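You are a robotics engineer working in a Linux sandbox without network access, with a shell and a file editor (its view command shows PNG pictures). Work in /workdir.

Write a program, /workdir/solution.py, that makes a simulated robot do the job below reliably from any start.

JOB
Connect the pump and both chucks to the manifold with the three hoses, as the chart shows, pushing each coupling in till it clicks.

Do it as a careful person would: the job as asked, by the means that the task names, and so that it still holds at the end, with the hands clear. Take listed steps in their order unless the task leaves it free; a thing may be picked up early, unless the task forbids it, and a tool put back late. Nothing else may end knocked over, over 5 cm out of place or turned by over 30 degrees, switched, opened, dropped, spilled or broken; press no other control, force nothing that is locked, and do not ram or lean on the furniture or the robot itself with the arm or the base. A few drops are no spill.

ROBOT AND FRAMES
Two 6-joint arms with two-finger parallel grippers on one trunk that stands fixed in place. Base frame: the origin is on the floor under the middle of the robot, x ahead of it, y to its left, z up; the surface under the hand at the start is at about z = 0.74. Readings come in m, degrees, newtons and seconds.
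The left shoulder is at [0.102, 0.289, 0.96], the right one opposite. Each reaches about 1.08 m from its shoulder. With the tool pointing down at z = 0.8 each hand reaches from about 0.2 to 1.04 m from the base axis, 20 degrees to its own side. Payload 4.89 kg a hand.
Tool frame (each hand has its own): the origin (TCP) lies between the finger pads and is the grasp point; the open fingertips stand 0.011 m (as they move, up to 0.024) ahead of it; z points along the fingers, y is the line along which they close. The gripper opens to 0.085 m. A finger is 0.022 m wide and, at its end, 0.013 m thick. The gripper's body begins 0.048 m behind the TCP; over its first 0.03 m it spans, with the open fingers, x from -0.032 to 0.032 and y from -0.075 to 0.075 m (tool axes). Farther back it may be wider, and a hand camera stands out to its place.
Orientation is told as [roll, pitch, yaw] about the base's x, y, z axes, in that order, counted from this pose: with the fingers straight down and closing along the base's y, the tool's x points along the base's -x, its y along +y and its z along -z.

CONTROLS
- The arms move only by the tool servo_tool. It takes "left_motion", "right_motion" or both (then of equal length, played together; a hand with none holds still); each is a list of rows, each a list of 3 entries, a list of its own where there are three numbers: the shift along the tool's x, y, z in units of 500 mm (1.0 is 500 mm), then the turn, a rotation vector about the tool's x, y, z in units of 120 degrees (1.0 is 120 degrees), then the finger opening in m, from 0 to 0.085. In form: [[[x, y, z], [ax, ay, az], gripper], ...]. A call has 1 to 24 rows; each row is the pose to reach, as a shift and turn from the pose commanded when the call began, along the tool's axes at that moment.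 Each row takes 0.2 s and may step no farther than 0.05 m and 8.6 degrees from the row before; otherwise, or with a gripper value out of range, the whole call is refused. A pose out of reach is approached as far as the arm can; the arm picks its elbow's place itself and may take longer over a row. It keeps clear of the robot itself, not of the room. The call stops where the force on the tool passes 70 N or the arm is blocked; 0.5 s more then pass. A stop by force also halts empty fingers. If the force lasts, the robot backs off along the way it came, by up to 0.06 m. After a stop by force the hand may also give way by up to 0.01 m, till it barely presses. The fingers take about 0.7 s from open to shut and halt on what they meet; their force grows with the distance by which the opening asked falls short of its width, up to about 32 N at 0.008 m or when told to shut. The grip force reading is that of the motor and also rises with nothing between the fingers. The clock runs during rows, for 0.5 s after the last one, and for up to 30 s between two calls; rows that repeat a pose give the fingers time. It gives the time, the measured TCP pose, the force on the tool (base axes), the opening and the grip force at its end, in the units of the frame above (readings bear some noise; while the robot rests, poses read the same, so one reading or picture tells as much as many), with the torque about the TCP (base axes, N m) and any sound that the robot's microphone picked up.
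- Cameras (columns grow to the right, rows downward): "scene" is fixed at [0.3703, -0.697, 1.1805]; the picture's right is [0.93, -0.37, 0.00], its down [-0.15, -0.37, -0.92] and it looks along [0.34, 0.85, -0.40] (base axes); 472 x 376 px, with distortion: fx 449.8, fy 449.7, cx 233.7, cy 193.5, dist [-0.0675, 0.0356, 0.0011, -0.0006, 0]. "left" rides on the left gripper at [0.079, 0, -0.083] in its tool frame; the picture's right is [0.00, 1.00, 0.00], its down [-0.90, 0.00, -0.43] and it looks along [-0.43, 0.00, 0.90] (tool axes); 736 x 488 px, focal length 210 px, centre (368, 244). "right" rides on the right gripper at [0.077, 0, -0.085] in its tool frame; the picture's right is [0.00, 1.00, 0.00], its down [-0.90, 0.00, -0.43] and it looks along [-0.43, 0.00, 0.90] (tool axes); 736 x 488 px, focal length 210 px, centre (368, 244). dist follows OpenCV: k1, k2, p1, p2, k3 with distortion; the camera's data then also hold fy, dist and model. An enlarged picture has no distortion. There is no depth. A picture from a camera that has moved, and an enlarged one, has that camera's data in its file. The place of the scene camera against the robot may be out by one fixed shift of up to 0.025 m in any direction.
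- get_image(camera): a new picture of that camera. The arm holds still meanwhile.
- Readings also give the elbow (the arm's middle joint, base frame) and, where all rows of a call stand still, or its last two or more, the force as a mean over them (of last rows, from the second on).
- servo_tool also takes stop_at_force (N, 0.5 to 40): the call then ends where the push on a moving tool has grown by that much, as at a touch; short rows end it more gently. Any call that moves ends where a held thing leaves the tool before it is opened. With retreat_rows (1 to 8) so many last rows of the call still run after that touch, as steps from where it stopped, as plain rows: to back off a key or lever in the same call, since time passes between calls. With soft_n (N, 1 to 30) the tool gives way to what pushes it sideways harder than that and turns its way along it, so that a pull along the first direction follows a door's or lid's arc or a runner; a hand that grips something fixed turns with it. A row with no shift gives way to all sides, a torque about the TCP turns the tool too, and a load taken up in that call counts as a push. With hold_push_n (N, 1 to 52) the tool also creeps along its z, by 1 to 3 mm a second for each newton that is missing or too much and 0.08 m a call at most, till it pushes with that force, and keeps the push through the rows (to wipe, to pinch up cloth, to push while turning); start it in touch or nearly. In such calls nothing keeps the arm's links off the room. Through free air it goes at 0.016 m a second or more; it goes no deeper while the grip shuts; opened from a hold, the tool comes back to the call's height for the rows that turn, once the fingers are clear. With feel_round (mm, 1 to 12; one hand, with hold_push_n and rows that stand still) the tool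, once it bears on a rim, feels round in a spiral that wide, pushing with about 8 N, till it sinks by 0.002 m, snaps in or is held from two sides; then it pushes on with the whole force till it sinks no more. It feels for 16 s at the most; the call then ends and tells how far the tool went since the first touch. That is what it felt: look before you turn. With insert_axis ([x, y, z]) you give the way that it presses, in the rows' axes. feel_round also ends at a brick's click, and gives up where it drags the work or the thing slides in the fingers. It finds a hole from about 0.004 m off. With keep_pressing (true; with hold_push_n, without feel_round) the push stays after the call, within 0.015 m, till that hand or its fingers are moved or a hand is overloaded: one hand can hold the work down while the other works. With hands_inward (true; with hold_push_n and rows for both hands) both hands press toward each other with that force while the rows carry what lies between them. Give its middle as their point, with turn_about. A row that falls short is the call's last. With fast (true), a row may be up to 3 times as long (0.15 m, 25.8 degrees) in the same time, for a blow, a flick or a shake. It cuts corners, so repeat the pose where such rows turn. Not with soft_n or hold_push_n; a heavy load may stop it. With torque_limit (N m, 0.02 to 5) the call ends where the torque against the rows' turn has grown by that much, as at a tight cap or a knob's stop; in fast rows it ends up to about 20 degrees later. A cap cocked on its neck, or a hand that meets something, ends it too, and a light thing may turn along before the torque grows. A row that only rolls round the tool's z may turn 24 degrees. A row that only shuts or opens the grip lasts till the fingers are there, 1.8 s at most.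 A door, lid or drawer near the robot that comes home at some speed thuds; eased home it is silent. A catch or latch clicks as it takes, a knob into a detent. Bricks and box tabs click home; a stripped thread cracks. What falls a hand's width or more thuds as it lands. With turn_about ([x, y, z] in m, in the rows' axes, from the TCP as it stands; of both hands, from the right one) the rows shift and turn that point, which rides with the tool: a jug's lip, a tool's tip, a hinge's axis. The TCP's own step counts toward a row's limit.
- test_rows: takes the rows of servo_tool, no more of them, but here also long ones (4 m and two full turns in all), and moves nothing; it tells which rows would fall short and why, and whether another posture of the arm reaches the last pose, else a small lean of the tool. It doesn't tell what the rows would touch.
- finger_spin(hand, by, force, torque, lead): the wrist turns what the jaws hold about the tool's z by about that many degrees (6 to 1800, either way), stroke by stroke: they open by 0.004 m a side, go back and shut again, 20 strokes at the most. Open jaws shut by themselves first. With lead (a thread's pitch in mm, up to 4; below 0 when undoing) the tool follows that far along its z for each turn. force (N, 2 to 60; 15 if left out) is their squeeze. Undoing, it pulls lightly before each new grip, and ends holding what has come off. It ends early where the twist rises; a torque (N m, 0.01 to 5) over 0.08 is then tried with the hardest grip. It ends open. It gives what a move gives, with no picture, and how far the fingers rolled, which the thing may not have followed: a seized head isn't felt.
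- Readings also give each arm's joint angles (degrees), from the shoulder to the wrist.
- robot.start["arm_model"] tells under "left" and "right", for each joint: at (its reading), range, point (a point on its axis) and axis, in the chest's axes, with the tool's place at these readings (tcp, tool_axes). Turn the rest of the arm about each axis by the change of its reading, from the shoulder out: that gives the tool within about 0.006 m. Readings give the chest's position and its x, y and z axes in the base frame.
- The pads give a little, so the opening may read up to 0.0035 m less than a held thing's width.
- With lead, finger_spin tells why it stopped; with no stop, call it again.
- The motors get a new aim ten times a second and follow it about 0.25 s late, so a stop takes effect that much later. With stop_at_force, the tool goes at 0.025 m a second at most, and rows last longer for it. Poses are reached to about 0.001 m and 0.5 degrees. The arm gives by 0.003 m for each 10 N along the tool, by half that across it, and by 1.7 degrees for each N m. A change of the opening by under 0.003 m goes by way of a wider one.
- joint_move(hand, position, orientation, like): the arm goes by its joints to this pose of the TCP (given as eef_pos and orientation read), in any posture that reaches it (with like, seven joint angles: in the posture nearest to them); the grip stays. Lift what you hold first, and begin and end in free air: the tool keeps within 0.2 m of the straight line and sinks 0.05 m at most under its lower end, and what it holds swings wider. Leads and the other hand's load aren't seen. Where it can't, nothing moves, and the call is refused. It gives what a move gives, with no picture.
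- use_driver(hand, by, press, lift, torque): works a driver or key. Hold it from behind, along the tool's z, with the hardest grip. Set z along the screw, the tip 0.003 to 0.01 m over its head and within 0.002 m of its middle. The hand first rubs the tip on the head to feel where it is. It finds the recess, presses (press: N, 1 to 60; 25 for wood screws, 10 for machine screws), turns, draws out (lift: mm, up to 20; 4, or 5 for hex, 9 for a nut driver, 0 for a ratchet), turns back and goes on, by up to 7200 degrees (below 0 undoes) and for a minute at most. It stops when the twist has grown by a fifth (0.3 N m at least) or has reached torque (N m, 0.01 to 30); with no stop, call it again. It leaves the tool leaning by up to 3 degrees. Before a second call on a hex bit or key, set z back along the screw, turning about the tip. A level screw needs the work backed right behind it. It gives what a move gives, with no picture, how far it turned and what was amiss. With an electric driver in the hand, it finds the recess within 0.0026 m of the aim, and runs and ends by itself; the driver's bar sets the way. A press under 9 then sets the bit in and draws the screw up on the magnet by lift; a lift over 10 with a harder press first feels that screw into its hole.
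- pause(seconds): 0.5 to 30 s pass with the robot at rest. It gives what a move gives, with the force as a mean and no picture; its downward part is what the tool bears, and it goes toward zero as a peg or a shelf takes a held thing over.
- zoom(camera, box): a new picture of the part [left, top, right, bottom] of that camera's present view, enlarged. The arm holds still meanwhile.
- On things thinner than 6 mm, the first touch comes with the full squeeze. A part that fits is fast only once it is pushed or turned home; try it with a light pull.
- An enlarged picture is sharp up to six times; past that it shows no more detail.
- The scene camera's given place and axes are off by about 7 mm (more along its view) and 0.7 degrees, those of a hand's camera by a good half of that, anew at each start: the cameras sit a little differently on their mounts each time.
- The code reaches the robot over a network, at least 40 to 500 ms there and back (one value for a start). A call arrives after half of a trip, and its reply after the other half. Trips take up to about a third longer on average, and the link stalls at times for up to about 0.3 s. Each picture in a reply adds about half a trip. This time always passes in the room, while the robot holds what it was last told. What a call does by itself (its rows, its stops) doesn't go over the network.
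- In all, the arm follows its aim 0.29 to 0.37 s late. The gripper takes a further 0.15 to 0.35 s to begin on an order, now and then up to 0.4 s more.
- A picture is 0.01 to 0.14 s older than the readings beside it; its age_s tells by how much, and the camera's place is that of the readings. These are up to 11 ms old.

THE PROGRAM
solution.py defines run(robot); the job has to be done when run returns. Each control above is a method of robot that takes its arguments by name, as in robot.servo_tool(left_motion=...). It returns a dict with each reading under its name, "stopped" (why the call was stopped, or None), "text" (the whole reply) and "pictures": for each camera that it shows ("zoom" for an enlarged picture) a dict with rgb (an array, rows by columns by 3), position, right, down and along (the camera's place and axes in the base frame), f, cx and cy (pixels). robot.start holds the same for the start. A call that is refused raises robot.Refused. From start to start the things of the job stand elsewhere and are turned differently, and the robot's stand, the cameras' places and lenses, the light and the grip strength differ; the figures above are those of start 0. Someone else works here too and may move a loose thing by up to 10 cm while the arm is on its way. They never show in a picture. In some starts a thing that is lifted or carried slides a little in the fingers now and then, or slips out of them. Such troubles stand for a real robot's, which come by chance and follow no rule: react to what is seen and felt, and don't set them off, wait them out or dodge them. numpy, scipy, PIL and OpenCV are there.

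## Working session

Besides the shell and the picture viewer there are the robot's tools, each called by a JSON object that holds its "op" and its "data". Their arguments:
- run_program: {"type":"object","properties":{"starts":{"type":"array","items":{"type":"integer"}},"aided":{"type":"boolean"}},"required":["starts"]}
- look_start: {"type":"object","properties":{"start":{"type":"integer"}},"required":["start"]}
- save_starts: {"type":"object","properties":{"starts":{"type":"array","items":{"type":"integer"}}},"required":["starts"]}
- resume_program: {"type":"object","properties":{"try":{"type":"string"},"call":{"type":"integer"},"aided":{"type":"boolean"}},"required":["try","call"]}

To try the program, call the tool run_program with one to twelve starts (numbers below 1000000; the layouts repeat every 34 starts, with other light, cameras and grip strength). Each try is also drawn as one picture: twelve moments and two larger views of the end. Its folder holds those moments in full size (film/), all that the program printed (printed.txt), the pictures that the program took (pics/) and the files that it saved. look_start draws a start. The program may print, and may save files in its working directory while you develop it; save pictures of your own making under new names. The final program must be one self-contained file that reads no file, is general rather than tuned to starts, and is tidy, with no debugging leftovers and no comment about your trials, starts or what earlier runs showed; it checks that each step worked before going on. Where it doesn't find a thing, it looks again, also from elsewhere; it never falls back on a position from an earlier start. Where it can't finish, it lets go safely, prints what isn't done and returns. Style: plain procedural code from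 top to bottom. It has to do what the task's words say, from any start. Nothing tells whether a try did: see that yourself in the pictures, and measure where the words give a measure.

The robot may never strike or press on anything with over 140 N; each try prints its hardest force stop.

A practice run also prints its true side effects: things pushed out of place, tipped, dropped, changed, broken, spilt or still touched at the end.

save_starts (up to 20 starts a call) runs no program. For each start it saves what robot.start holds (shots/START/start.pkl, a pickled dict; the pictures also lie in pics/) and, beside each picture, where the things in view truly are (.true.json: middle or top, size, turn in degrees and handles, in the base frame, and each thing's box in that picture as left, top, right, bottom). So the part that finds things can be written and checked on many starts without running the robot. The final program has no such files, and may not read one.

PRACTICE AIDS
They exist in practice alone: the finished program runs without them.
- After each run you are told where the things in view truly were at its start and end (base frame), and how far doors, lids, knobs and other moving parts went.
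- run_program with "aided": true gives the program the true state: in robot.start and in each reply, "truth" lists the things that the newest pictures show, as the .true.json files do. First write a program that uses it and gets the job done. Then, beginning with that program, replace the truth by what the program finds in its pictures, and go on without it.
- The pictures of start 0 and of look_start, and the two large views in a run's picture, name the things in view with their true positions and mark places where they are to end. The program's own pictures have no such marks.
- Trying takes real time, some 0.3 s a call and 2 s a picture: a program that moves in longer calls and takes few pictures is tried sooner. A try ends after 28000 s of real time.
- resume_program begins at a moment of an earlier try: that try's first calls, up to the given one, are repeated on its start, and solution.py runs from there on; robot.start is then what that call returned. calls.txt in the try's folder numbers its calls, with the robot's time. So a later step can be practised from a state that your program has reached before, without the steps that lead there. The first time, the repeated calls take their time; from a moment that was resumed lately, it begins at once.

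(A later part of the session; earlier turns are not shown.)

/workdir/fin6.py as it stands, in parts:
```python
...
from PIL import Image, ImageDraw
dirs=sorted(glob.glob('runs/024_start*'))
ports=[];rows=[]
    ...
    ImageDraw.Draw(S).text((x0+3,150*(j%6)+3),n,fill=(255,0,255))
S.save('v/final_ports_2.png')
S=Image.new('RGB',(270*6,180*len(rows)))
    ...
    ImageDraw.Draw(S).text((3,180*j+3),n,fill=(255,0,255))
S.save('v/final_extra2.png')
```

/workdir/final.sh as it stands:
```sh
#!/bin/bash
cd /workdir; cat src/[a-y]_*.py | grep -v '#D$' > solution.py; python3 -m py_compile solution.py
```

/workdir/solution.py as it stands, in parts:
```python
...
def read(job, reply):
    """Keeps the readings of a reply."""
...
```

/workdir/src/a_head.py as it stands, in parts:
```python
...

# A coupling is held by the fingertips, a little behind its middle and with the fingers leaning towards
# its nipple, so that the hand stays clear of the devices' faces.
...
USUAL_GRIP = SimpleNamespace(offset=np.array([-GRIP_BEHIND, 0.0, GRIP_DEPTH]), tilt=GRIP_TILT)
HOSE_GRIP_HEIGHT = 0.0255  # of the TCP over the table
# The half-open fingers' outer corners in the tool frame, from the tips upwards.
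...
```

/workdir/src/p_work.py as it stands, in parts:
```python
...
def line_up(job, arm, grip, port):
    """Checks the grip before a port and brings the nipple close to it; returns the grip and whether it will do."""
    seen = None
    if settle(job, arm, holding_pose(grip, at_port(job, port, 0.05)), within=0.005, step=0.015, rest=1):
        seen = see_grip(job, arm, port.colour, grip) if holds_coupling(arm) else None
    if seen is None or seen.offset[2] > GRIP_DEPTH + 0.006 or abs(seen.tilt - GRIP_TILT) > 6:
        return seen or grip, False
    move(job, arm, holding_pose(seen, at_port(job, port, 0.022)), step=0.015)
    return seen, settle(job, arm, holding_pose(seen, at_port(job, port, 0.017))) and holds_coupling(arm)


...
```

```bash
cd /workdir && python3 - <<'E'
import re
p='src/a_head.py'; s=open(p).read()
old=s[s.index("# A coupling is held by the fingertips"):s.index("HOSE_GRIP_HEIGHT")]
new='''# A coupling is held at its middle by the fingertips. The fingers lean towards its nipple, so that the
# hand stays clear of the devices' faces; the tall pump needs more lean than the others.
GRIP_TILT, GRIP_DEPTH, GRIP_OPENING = 10.0, 0.0195, 0.028
LEAST_TILT, LEAST_TILT_AT_PUMP, MOST_TILT = 4.0, 7.0, 16.0
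USUAL_GRIP = SimpleNamespace(offset=np.array([0.0, 0.0, GRIP_DEPTH]), tilt=GRIP_TILT)
'''
s=s.replace(old,new); open(p,'w').write(s)
p='src/p_work.py'; s=open(p).read()
old='''    if seen is None or seen.offset[2] > GRIP_DEPTH + 0.006 or abs(seen.tilt - GRIP_TILT) > 6:
'''
new='''    least_tilt = LEAST_TILT_AT_PUMP if port.name == "pump" else LEAST_TILT
    if seen is None or seen.offset[2] > GRIP_DEPTH + 0.006 or not least_tilt < seen.tilt < MOST_TILT:
'''
assert old in s
s=s.replace(old,new); open(p,'w').write(s)
E
grep -n GRIP_BEHIND src/*.py; ./final.sh; grep -nE 'say\(|keep\(|#D|truth' solution.py; awk 'length>120' solution.py | wc -l; python3 -m pyflakes solution.py 2>&1 | head; cp solution.py v/solution_v3.py; wc -l solution.py; ls runs | sed 's/.*start//' | sort -n | uniq | tr '\n' ' '
```

```text
0
python3.13: No module named pyflakes
1107 solution.py
0 1 2 3 4 5 6 7 8 9 10 11 12 13 14 15 16 17 18 19 20 21 22 23 24 25 26 27 28 29 30 31 32 33 34 35 36 37 38 39 40 41 42 43 44 45 46 47 48 49 50 51 52 53 54 55 57 59 60 61 62 63 64 65 66 67 68 1021 1023 1025 1027 1028 1029 1030 1033 1034 1037 1039 1051 1056 1058 1060 1061 1063 1072 1095 1097 1131 1165 2040 2043 2047 2049 2051 2052 2055 2056 2058 2066 2081 
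```

{"op": "run_program", "data": {"starts": [3060,3061,3062,3063,3064,3065,3066,3067,3068,3069,3070,3071]}}

```text
start 3060: the program ran to its end; ended at 299 s after 198 calls; force stops 0; side effects: none; picture: runs/030_start3060/film.png
truly, at the start (base frame, m): black hose middle [0.668, 0.409, 0.744]; black coupling middle [0.803, 0.481, 0.748], turned -96.0 degrees; black coupling middle [0.786, 0.312, 0.748], turned -96.0 degrees; blue hose middle [0.574, 0.173, 0.744]; blue coupling middle [0.725, 0.196, 0.748], turned -115.0 degrees; blue coupling middle [0.652, 0.042, 0.748], turned -115.0 degrees; red hose middle [0.544, -0.21, 0.744]; red coupling middle [0.615, -0.075, 0.748], turned -62.0 degrees; red coupling middle [0.696, -0.225, 0.748], turned -62.0 degrees
truly, at the end (base frame, m): black hose middle [0.686, 0.275, 0.756]; black coupling middle [0.812, 0.349, 0.772], turned -90.0 degrees; black coupling middle [0.813, 0.204, 0.772], turned -90.0 degrees; blue hose middle [0.689, 0.054, 0.755]; blue coupling middle [0.812, 0.149, 0.772], turned -90.0 degrees; blue coupling middle [0.813, -0.041, 0.772], turned -90.0 degrees; red hose middle [0.7, -0.046, 0.76]; red coupling middle [0.812, 0.094, 0.772], turned -89.0 degrees; red coupling middle [0.813, -0.186, 0.772], turned -90.0 degrees
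All three hoses are connected.

start 3061: the program ran to its end; ended at 321 s after 172 calls; force stops 0; side effects: none; picture: runs/030_start3061/film.png
truly, at the start (base frame, m): black hose middle [0.581, 0.23, 0.744]; black coupling middle [0.652, 0.364, 0.748], turned -63.0 degrees; black coupling middle [0.734, 0.215, 0.748], turned -61.0 degrees; blue hose middle [0.565, 0.083, 0.746]; blue coupling middle [0.697, 0.162, 0.749], turned -92.0 degrees; blue coupling middle [0.686, -0.01, 0.748], turned -94.0 degrees; red hose middle [0.616, -0.183, 0.744]; red coupling middle [0.768, -0.169, 0.748], turned -119.0 degrees; red coupling middle [0.687, -0.318, 0.748], turned -119.0 degrees
truly, at the end (base frame, m): black hose middle [0.686, 0.278, 0.756]; black coupling middle [0.813, 0.349, 0.772], turned -90.0 degrees; black coupling middle [0.813, 0.204, 0.772], turned -90.0 degrees; blue hose middle [0.688, 0.055, 0.755]; blue coupling middle [0.813, 0.149, 0.772], turned -90.0 degrees; blue coupling middle [0.813, -0.041, 0.772], turned -90.0 degrees; red hose middle [0.7, -0.046, 0.76]; red coupling middle [0.813, 0.094, 0.772], turned -89.0 degrees; red coupling middle [0.813, -0.186, 0.772], turned -91.0 degrees
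All three hoses are connected.

start 3062: the program ran to its end; ended at 278 s after 180 calls; force stops 0; side effects: none; picture: runs/030_start3062/film.png
truly, at the start (base frame, m): black hose middle [0.632, 0.339, 0.744]; black coupling middle [0.763, 0.417, 0.748], turned -93.0 degrees; black coupling middle [0.754, 0.248, 0.748], turned -93.0 degrees; blue hose middle [0.651, -0.053, 0.744]; blue coupling middle [0.723, 0.082, 0.748], turned -62.0 degrees; blue coupling middle [0.803, -0.068, 0.748], turned -62.0 degrees; red hose middle [0.573, -0.236, 0.744]; red coupling middle [0.693, -0.143, 0.748], turned -86.0 degrees; red coupling middle [0.705, -0.313, 0.748], turned -86.0 degrees
truly, at the end (base frame, m): black hose middle [0.721, 0.24, 0.757]; black coupling middle [0.848, 0.314, 0.772], turned -90.0 degrees; black coupling middle [0.848, 0.169, 0.772], turned -90.0 degrees; blue hose middle [0.724, 0.019, 0.756]; blue coupling middle [0.848, 0.114, 0.772], turned -90.0 degrees; blue coupling middle [0.848, -0.076, 0.772], turned -90.0 degrees; red hose middle [0.735, -0.081, 0.76]; red coupling middle [0.848, 0.059, 0.772], turned -89.0 degrees; red coupling middle [0.848, -0.221, 0.772], turned -91.0 degrees
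All three hoses are connected.

start 3063: the program ran to its end; ended at 283 s after 179 calls; force stops 0; side effects: none; picture: runs/030_start3063/film.png
truly, at the start (base frame, m): black hose middle [0.696, 0.451, 0.744]; black coupling middle [0.847, 0.471, 0.748], turned -117.0 degrees; black coupling middle [0.771, 0.318, 0.748], turned -116.0 degrees; blue hose middle [0.603, 0.278, 0.744]; blue coupling middle [0.756, 0.272, 0.748], turned -126.0 degrees; blue coupling middle [0.655, 0.135, 0.748], turned -126.0 degrees; red hose middle [0.61, -0.038, 0.744]; red coupling middle [0.757, 0.004, 0.748], turned -108.0 degrees; red coupling middle [0.705, -0.157, 0.748], turned -108.0 degrees
truly, at the end (base frame, m): black hose middle [0.686, 0.276, 0.756]; black coupling middle [0.813, 0.349, 0.772], turned -90.0 degrees; black coupling middle [0.813, 0.204, 0.772], turned -90.0 degrees; blue hose middle [0.688, 0.054, 0.756]; blue coupling middle [0.813, 0.149, 0.772], turned -90.0 degrees; blue coupling middle [0.813, -0.041, 0.772], turned -90.0 degrees; red hose middle [0.701, -0.046, 0.755]; red coupling middle [0.813, 0.094, 0.772], turned -90.0 degrees; red coupling middle [0.813, -0.186, 0.772], turned -90.0 degrees
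All three hoses are connected.

start 3064: the program ran to its end; ended at 291 s after 186 calls; force stops 0; side effects: none; picture: runs/030_start3064/film.png
truly, at the start (base frame, m): black hose middle [0.713, 0.359, 0.744]; black coupling middle [0.84, 0.445, 0.748], turned -90.0 degrees; black coupling middle [0.84, 0.275, 0.748], turned -90.0 degrees; blue hose middle [0.646, 0.059, 0.744]; blue coupling middle [0.736, 0.182, 0.748], turned -70.0 degrees; blue coupling middle [0.795, 0.022, 0.748], turned -70.0 degrees; red hose middle [0.607, -0.112, 0.744]; red coupling middle [0.753, -0.068, 0.748], turned -107.0 degrees; red coupling middle [0.703, -0.231, 0.748], turned -107.0 degrees
truly, at the end (base frame, m): black hose middle [0.757, 0.277, 0.756]; black coupling middle [0.883, 0.349, 0.772], turned -90.0 degrees; black coupling middle [0.883, 0.204, 0.772], turned -90.0 degrees; blue hose middle [0.759, 0.055, 0.756]; blue coupling middle [0.883, 0.149, 0.772], turned -90.0 degrees; blue coupling middle [0.883, -0.041, 0.772], turned -90.0 degrees; red hose middle [0.771, -0.046, 0.76]; red coupling middle [0.883, 0.094, 0.772], turned -90.0 degrees; red coupling middle [0.883, -0.186, 0.772], turned -91.0 degrees
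All three hoses are connected.

start 3065: the program ran to its end; ended at 328 s after 193 calls; force stops 0; side effects: none; picture: runs/030_start3065/film.png
truly, at the start (base frame, m): black hose middle [0.597, 0.247, 0.744]; black coupling middle [0.698, 0.362, 0.748], turned -75.0 degrees; black coupling middle [0.742, 0.198, 0.748], turned -75.0 degrees; blue hose middle [0.654, 0.078, 0.744]; blue coupling middle [0.786, 0.154, 0.748], turned -94.0 degrees; blue coupling middle [0.775, -0.016, 0.748], turned -94.0 degrees; red hose middle [0.666, -0.22, 0.744]; red coupling middle [0.799, -0.145, 0.748], turned -94.0 degrees; red coupling middle [0.785, -0.314, 0.748], turned -94.0 degrees
truly, at the end (base frame, m): black hose middle [0.721, 0.242, 0.756]; black coupling middle [0.848, 0.314, 0.772], turned -90.0 degrees; black coupling middle [0.848, 0.169, 0.772], turned -90.0 degrees; blue hose middle [0.724, 0.02, 0.755]; blue coupling middle [0.848, 0.114, 0.772], turned -90.0 degrees; blue coupling middle [0.848, -0.076, 0.772], turned -90.0 degrees; red hose middle [0.736, -0.081, 0.759]; red coupling middle [0.848, 0.059, 0.772], turned -90.0 degrees; red coupling middle [0.848, -0.221, 0.772], turned -90.0 degrees
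All three hoses are connected.

start 3066: the program ran to its end; ended at 327 s after 202 calls; force stops 0; side effects: none; picture: runs/030_start3066/film.png
truly, at the start (base frame, m): black hose middle [0.652, 0.508, 0.744]; black coupling middle [0.798, 0.554, 0.748], turned -106.0 degrees; black coupling middle [0.749, 0.391, 0.748], turned -106.0 degrees; blue hose middle [0.633, 0.178, 0.744]; blue coupling middle [0.753, 0.272, 0.748], turned -86.0 degrees; blue coupling middle [0.766, 0.102, 0.748], turned -86.0 degrees; red hose middle [0.727, -0.18, 0.744]; red coupling middle [0.798, -0.045, 0.748], turned -62.0 degrees; red coupling middle [0.879, -0.195, 0.748], turned -61.0 degrees
truly, at the end (base frame, m): black hose middle [0.721, 0.381, 0.756]; black coupling middle [0.848, 0.455, 0.772], turned -90.0 degrees; black coupling middle [0.848, 0.31, 0.772], turned -90.0 degrees; blue hose middle [0.724, 0.161, 0.755]; blue coupling middle [0.848, 0.255, 0.772], turned -90.0 degrees; blue coupling middle [0.848, 0.065, 0.772], turned -90.0 degrees; red hose middle [0.736, 0.061, 0.76]; red coupling middle [0.848, 0.2, 0.772], turned -90.0 degrees; red coupling middle [0.848, -0.08, 0.772], turned -91.0 degrees
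All three hoses are connected.

start 3067: the program ran to its end; ended at 282 s after 184 calls; force stops 0; side effects: none; picture: runs/030_start3067/film.png
truly, at the start (base frame, m): black hose middle [0.708, 0.38, 0.744]; black coupling middle [0.826, 0.477, 0.748], turned -84.0 degrees; black coupling middle [0.842, 0.307, 0.748], turned -84.0 degrees; blue hose middle [0.694, 0.074, 0.744]; blue coupling middle [0.813, 0.169, 0.748], turned -85.0 degrees; blue coupling middle [0.827, 0.0, 0.748], turned -85.0 degrees; red hose middle [0.618, -0.113, 0.744]; red coupling middle [0.77, -0.129, 0.748], turned -130.0 degrees; red coupling middle [0.661, -0.259, 0.748], turned -130.0 degrees
truly, at the end (base frame, m): black hose middle [0.756, 0.276, 0.756]; black coupling middle [0.883, 0.349, 0.772], turned -90.0 degrees; black coupling middle [0.883, 0.204, 0.772], turned -90.0 degrees; blue hose middle [0.759, 0.055, 0.756]; blue coupling middle [0.883, 0.149, 0.772], turned -90.0 degrees; blue coupling middle [0.883, -0.041, 0.772], turned -90.0 degrees; red hose middle [0.771, -0.045, 0.76]; red coupling middle [0.883, 0.094, 0.772], turned -90.0 degrees; red coupling middle [0.883, -0.186, 0.772], turned -90.0 degrees
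All three hoses are connected.

start 3068: the program ran to its end; ended at 287 s after 192 calls; force stops 0; side effects: none; picture: runs/030_start3068/film.png
truly, at the start (base frame, m): black hose middle [0.574, 0.293, 0.745]; black coupling middle [0.718, 0.344, 0.748], turned -104.0 degrees; black coupling middle [0.675, 0.178, 0.749], turned -105.0 degrees; blue hose middle [0.665, 0.18, 0.744]; blue coupling middle [0.793, 0.263, 0.748], turned -91.0 degrees; blue coupling middle [0.791, 0.093, 0.748], turned -91.0 degrees; red hose middle [0.638, -0.179, 0.744]; red coupling middle [0.789, -0.16, 0.748], turned -117.0 degrees; red coupling middle [0.713, -0.312, 0.748], turned -117.0 degrees
truly, at the end (base frame, m): black hose middle [0.721, 0.242, 0.756]; black coupling middle [0.848, 0.314, 0.772], turned -90.0 degrees; black coupling middle [0.848, 0.169, 0.772], turned -90.0 degrees; blue hose middle [0.724, 0.023, 0.755]; blue coupling middle [0.848, 0.114, 0.772], turned -91.0 degrees; blue coupling middle [0.848, -0.076, 0.772], turned -91.0 degrees; red hose middle [0.736, -0.081, 0.76]; red coupling middle [0.848, 0.059, 0.772], turned -90.0 degrees; red coupling middle [0.848, -0.221, 0.772], turned -90.0 degrees
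All three hoses are connected.

start 3069: the program ran to its end; ended at 305 s after 181 calls; force stops 0; side effects: none; picture: runs/030_start3069/film.png
truly, at the start (base frame, m): black hose middle [0.658, 0.274, 0.745]; black coupling middle [0.81, 0.265, 0.748], turned -127.0 degrees; black coupling middle [0.707, 0.129, 0.749], turned -128.0 degrees; blue hose middle [0.652, 0.102, 0.744]; blue coupling middle [0.804, 0.116, 0.748], turned -118.0 degrees; blue coupling middle [0.724, -0.033, 0.748], turned -118.0 degrees; red hose middle [0.721, -0.35, 0.744]; red coupling middle [0.785, -0.211, 0.748], turned -59.0 degrees; red coupling middle [0.874, -0.356, 0.748], turned -59.0 degrees
truly, at the end (base frame, m): black hose middle [0.756, 0.207, 0.756]; black coupling middle [0.883, 0.278, 0.772], turned -90.0 degrees; black coupling middle [0.883, 0.133, 0.772], turned -90.0 degrees; blue hose middle [0.759, -0.016, 0.755]; blue coupling middle [0.883, 0.078, 0.772], turned -90.0 degrees; blue coupling middle [0.883, -0.112, 0.772], turned -90.0 degrees; red hose middle [0.771, -0.116, 0.759]; red coupling middle [0.883, 0.023, 0.772], turned -90.0 degrees; red coupling middle [0.883, -0.257, 0.772], turned -90.0 degrees
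All three hoses are connected.

start 3070: the program ran to its end; ended at 327 s after 215 calls; force stops 0; side effects: none; picture: runs/030_start3070/film.png
truly, at the start (base frame, m): black hose middle [0.584, 0.151, 0.746]; black coupling middle [0.663, 0.289, 0.748], turned -60.0 degrees; black coupling middle [0.728, 0.133, 0.749], turned -60.0 degrees; blue hose middle [0.642, 0.033, 0.744]; blue coupling middle [0.795, 0.027, 0.748], turned -124.0 degrees; blue coupling middle [0.695, -0.11, 0.748], turned -126.0 degrees; red hose middle [0.647, -0.238, 0.744]; red coupling middle [0.789, -0.18, 0.748], turned -102.0 degrees; red coupling middle [0.755, -0.347, 0.748], turned -102.0 degrees
truly, at the end (base frame, m): black hose middle [0.721, 0.172, 0.756]; black coupling middle [0.848, 0.243, 0.772], turned -90.0 degrees; black coupling middle [0.848, 0.098, 0.772], turned -90.0 degrees; blue hose middle [0.724, -0.052, 0.755]; blue coupling middle [0.848, 0.043, 0.772], turned -90.0 degrees; blue coupling middle [0.848, -0.147, 0.772], turned -90.0 degrees; red hose middle [0.735, -0.152, 0.76]; red coupling middle [0.848, -0.012, 0.772], turned -89.0 degrees; red coupling middle [0.848, -0.292, 0.772], turned -90.0 degrees
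All three hoses are connected.

start 3071: the program ran to its end; ended at 275 s after 182 calls; force stops 0; side effects: none; picture: runs/030_start3071/film.png
truly, at the start (base frame, m): black hose middle [0.571, 0.245, 0.744]; black coupling middle [0.719, 0.286, 0.748], turned -108.0 degrees; black coupling middle [0.665, 0.125, 0.748], turned -108.0 degrees; blue hose middle [0.606, -0.051, 0.744]; blue coupling middle [0.714, 0.057, 0.748], turned -79.0 degrees; blue coupling middle [0.747, -0.109, 0.748], turned -79.0 degrees; red hose middle [0.627, -0.23, 0.744]; red coupling middle [0.771, -0.181, 0.748], turned -105.0 degrees; red coupling middle [0.727, -0.345, 0.748], turned -105.0 degrees
truly, at the end (base frame, m): black hose middle [0.686, 0.207, 0.756]; black coupling middle [0.813, 0.278, 0.772], turned -90.0 degrees; black coupling middle [0.813, 0.133, 0.772], turned -90.0 degrees; blue hose middle [0.689, -0.016, 0.755]; blue coupling middle [0.813, 0.078, 0.772], turned -90.0 degrees; blue coupling middle [0.813, -0.112, 0.772], turned -90.0 degrees; red hose middle [0.7, -0.116, 0.76]; red coupling middle [0.813, 0.023, 0.772], turned -90.0 degrees; red coupling middle [0.813, -0.257, 0.772], turned -90.0 degrees
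All three hoses are connected.
```

```bash
cd /workdir && sed -i "s#dirs=sorted(glob.glob('runs/024_start\*'))#import sys\ndirs=sorted(glob.glob('runs/'+sys.argv[1]+'_start*'))#; s#v/final_ports_2.png#v/ports_'+sys.argv[1]+'.png#; s#v/final_extra2.png#v/extra_'+sys.argv[1]+'.png#" fin6.py && python3 fin6.py 030 | cut -c1-220; ls runs/030_start3060
```

```text
3060 7 goes 14c/2z 18c/2z 21c/2z 19c/2z 19c/2z 19c/2z 21c/2z
   t=42 s5.4 s1.1 z0.1 s1.4 s2.5 s1.9 s2.1 s1.3 z0.1 s2.2 s2.9 s1.7 s1.1 s2.9
3061 6 goes 17c/2z 17c/2z 18c/2z 18c/2z 18c/2z 19c/2z
3062 6 goes 18c/2z 19c/2z 18c/2z 20c/2z 22c/2z 18c/2z
3063 6 goes 18c/2z 19c/2z 18c/2z 19c/2z 20c/2z 20c/2z
3064 6 goes 22c/2z 20c/2z 18c/2z 20c/2z 21c/2z 20c/2z
3065 7 goes 19c/2z 14c/2z 18c/2z 19c/2z 21c/2z 18c/2z 17c/2z
   t=84 s4.5 s1.3 z0.3 s1.6 s2.7 s1.8 s2.1 s1.5 z0.2 s2.7 s3.1 s2.1 s1.3 s2.2
3066 6 goes 24c/2z 24c/2z 22c/2z 24c/2z 21c/2z 19c/2z
   t=48 s5.1 s1.5 s1.2 z0.2 s1.5 s1.1 s2.5 s1.0 s2.1 s1.8 s1.5 z0.1 s2.2 s1.0 s1.1 s1.0 s1.1 s3.6 s1.6 s2.1 s1.9 s1.5 s3.8 s2.4
   t=91 s5.2 s1.4 s1.3 z0.2 s1.5 s1.0 s2.7 s1.0 s1.9 s1.8 s1.5 z0.2 s1.9 s1.1 s1.0 s1.1 s1.1 s3.5 s1.7 s2.1 s1.9 s1.2 s3.8 s2.4
   t=173 s4.1 s1.4 s1.3 z0.2 s1.5 s1.1 s2.7 s1.0 s1.9 s2.3 s1.4 z0.2 s1.9 s1.1 s1.1 s1.0 s1.1 s3.4 s1.6 s2.1 s1.8 s1.3 s3.8 s1.5
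3067 7 goes 11c/1z 17c/2z 18c/2z 17c/2z 17c/2z 20c/2z 17c/2z
   t=42 s5.7 s1.1 z0.1 s1.4 s2.5 s1.8 s1.7 s1.2 s1.9 s1.0 s2.9
3068 7 goes 18c/2z 20c/2z 20c/2z 18c/2z 13c/1z 18c/2z 18c/2z
   t=170 s4.0 s1.1 z0.0 s1.3 s1.5 s1.1 s0.9 s2.4 s2.1 s4.2 s1.7 s1.3 s2.7
3069 6 goes 20c/2z 21c/2z 18c/2z 18c/2z 19c/2z 20c/2z
3070 8 goes 22c/2z 19c/2z 14c/1z 22c/2z 19c/2z 18c/2z 15c/2z 18c/2z
   t=111 s4.6 s1.2 z0.1 s1.4 s1.9 s1.2 s0.9 s2.6 s0.9 s1.9 s3.0 s1.7 s1.4 s2.3
   t=236 s3.3 s1.1 z0.1 s1.5 s2.3 s0.9 s2.0 s2.9 s1.3 z0.1 s2.5 s3.2 s1.7 s1.2 s2.6
3071 6 goes 23c/2z 18c/2z 20c/2z 20c/2z 19c/2z 18c/2z
   t=41 s5.3 s1.2 z0.1 s1.4 s1.0 s1.0 s2.5 s1.0 s1.8 s2.0 s1.3 z0.1 s2.0 s0.9 s1.0 s1.0 s1.0 s3.4 s1.6 s1.9 s1.7 s1.2 s2.6
calls.txt
film
film.png
pics
printed.txt
solution.py
```

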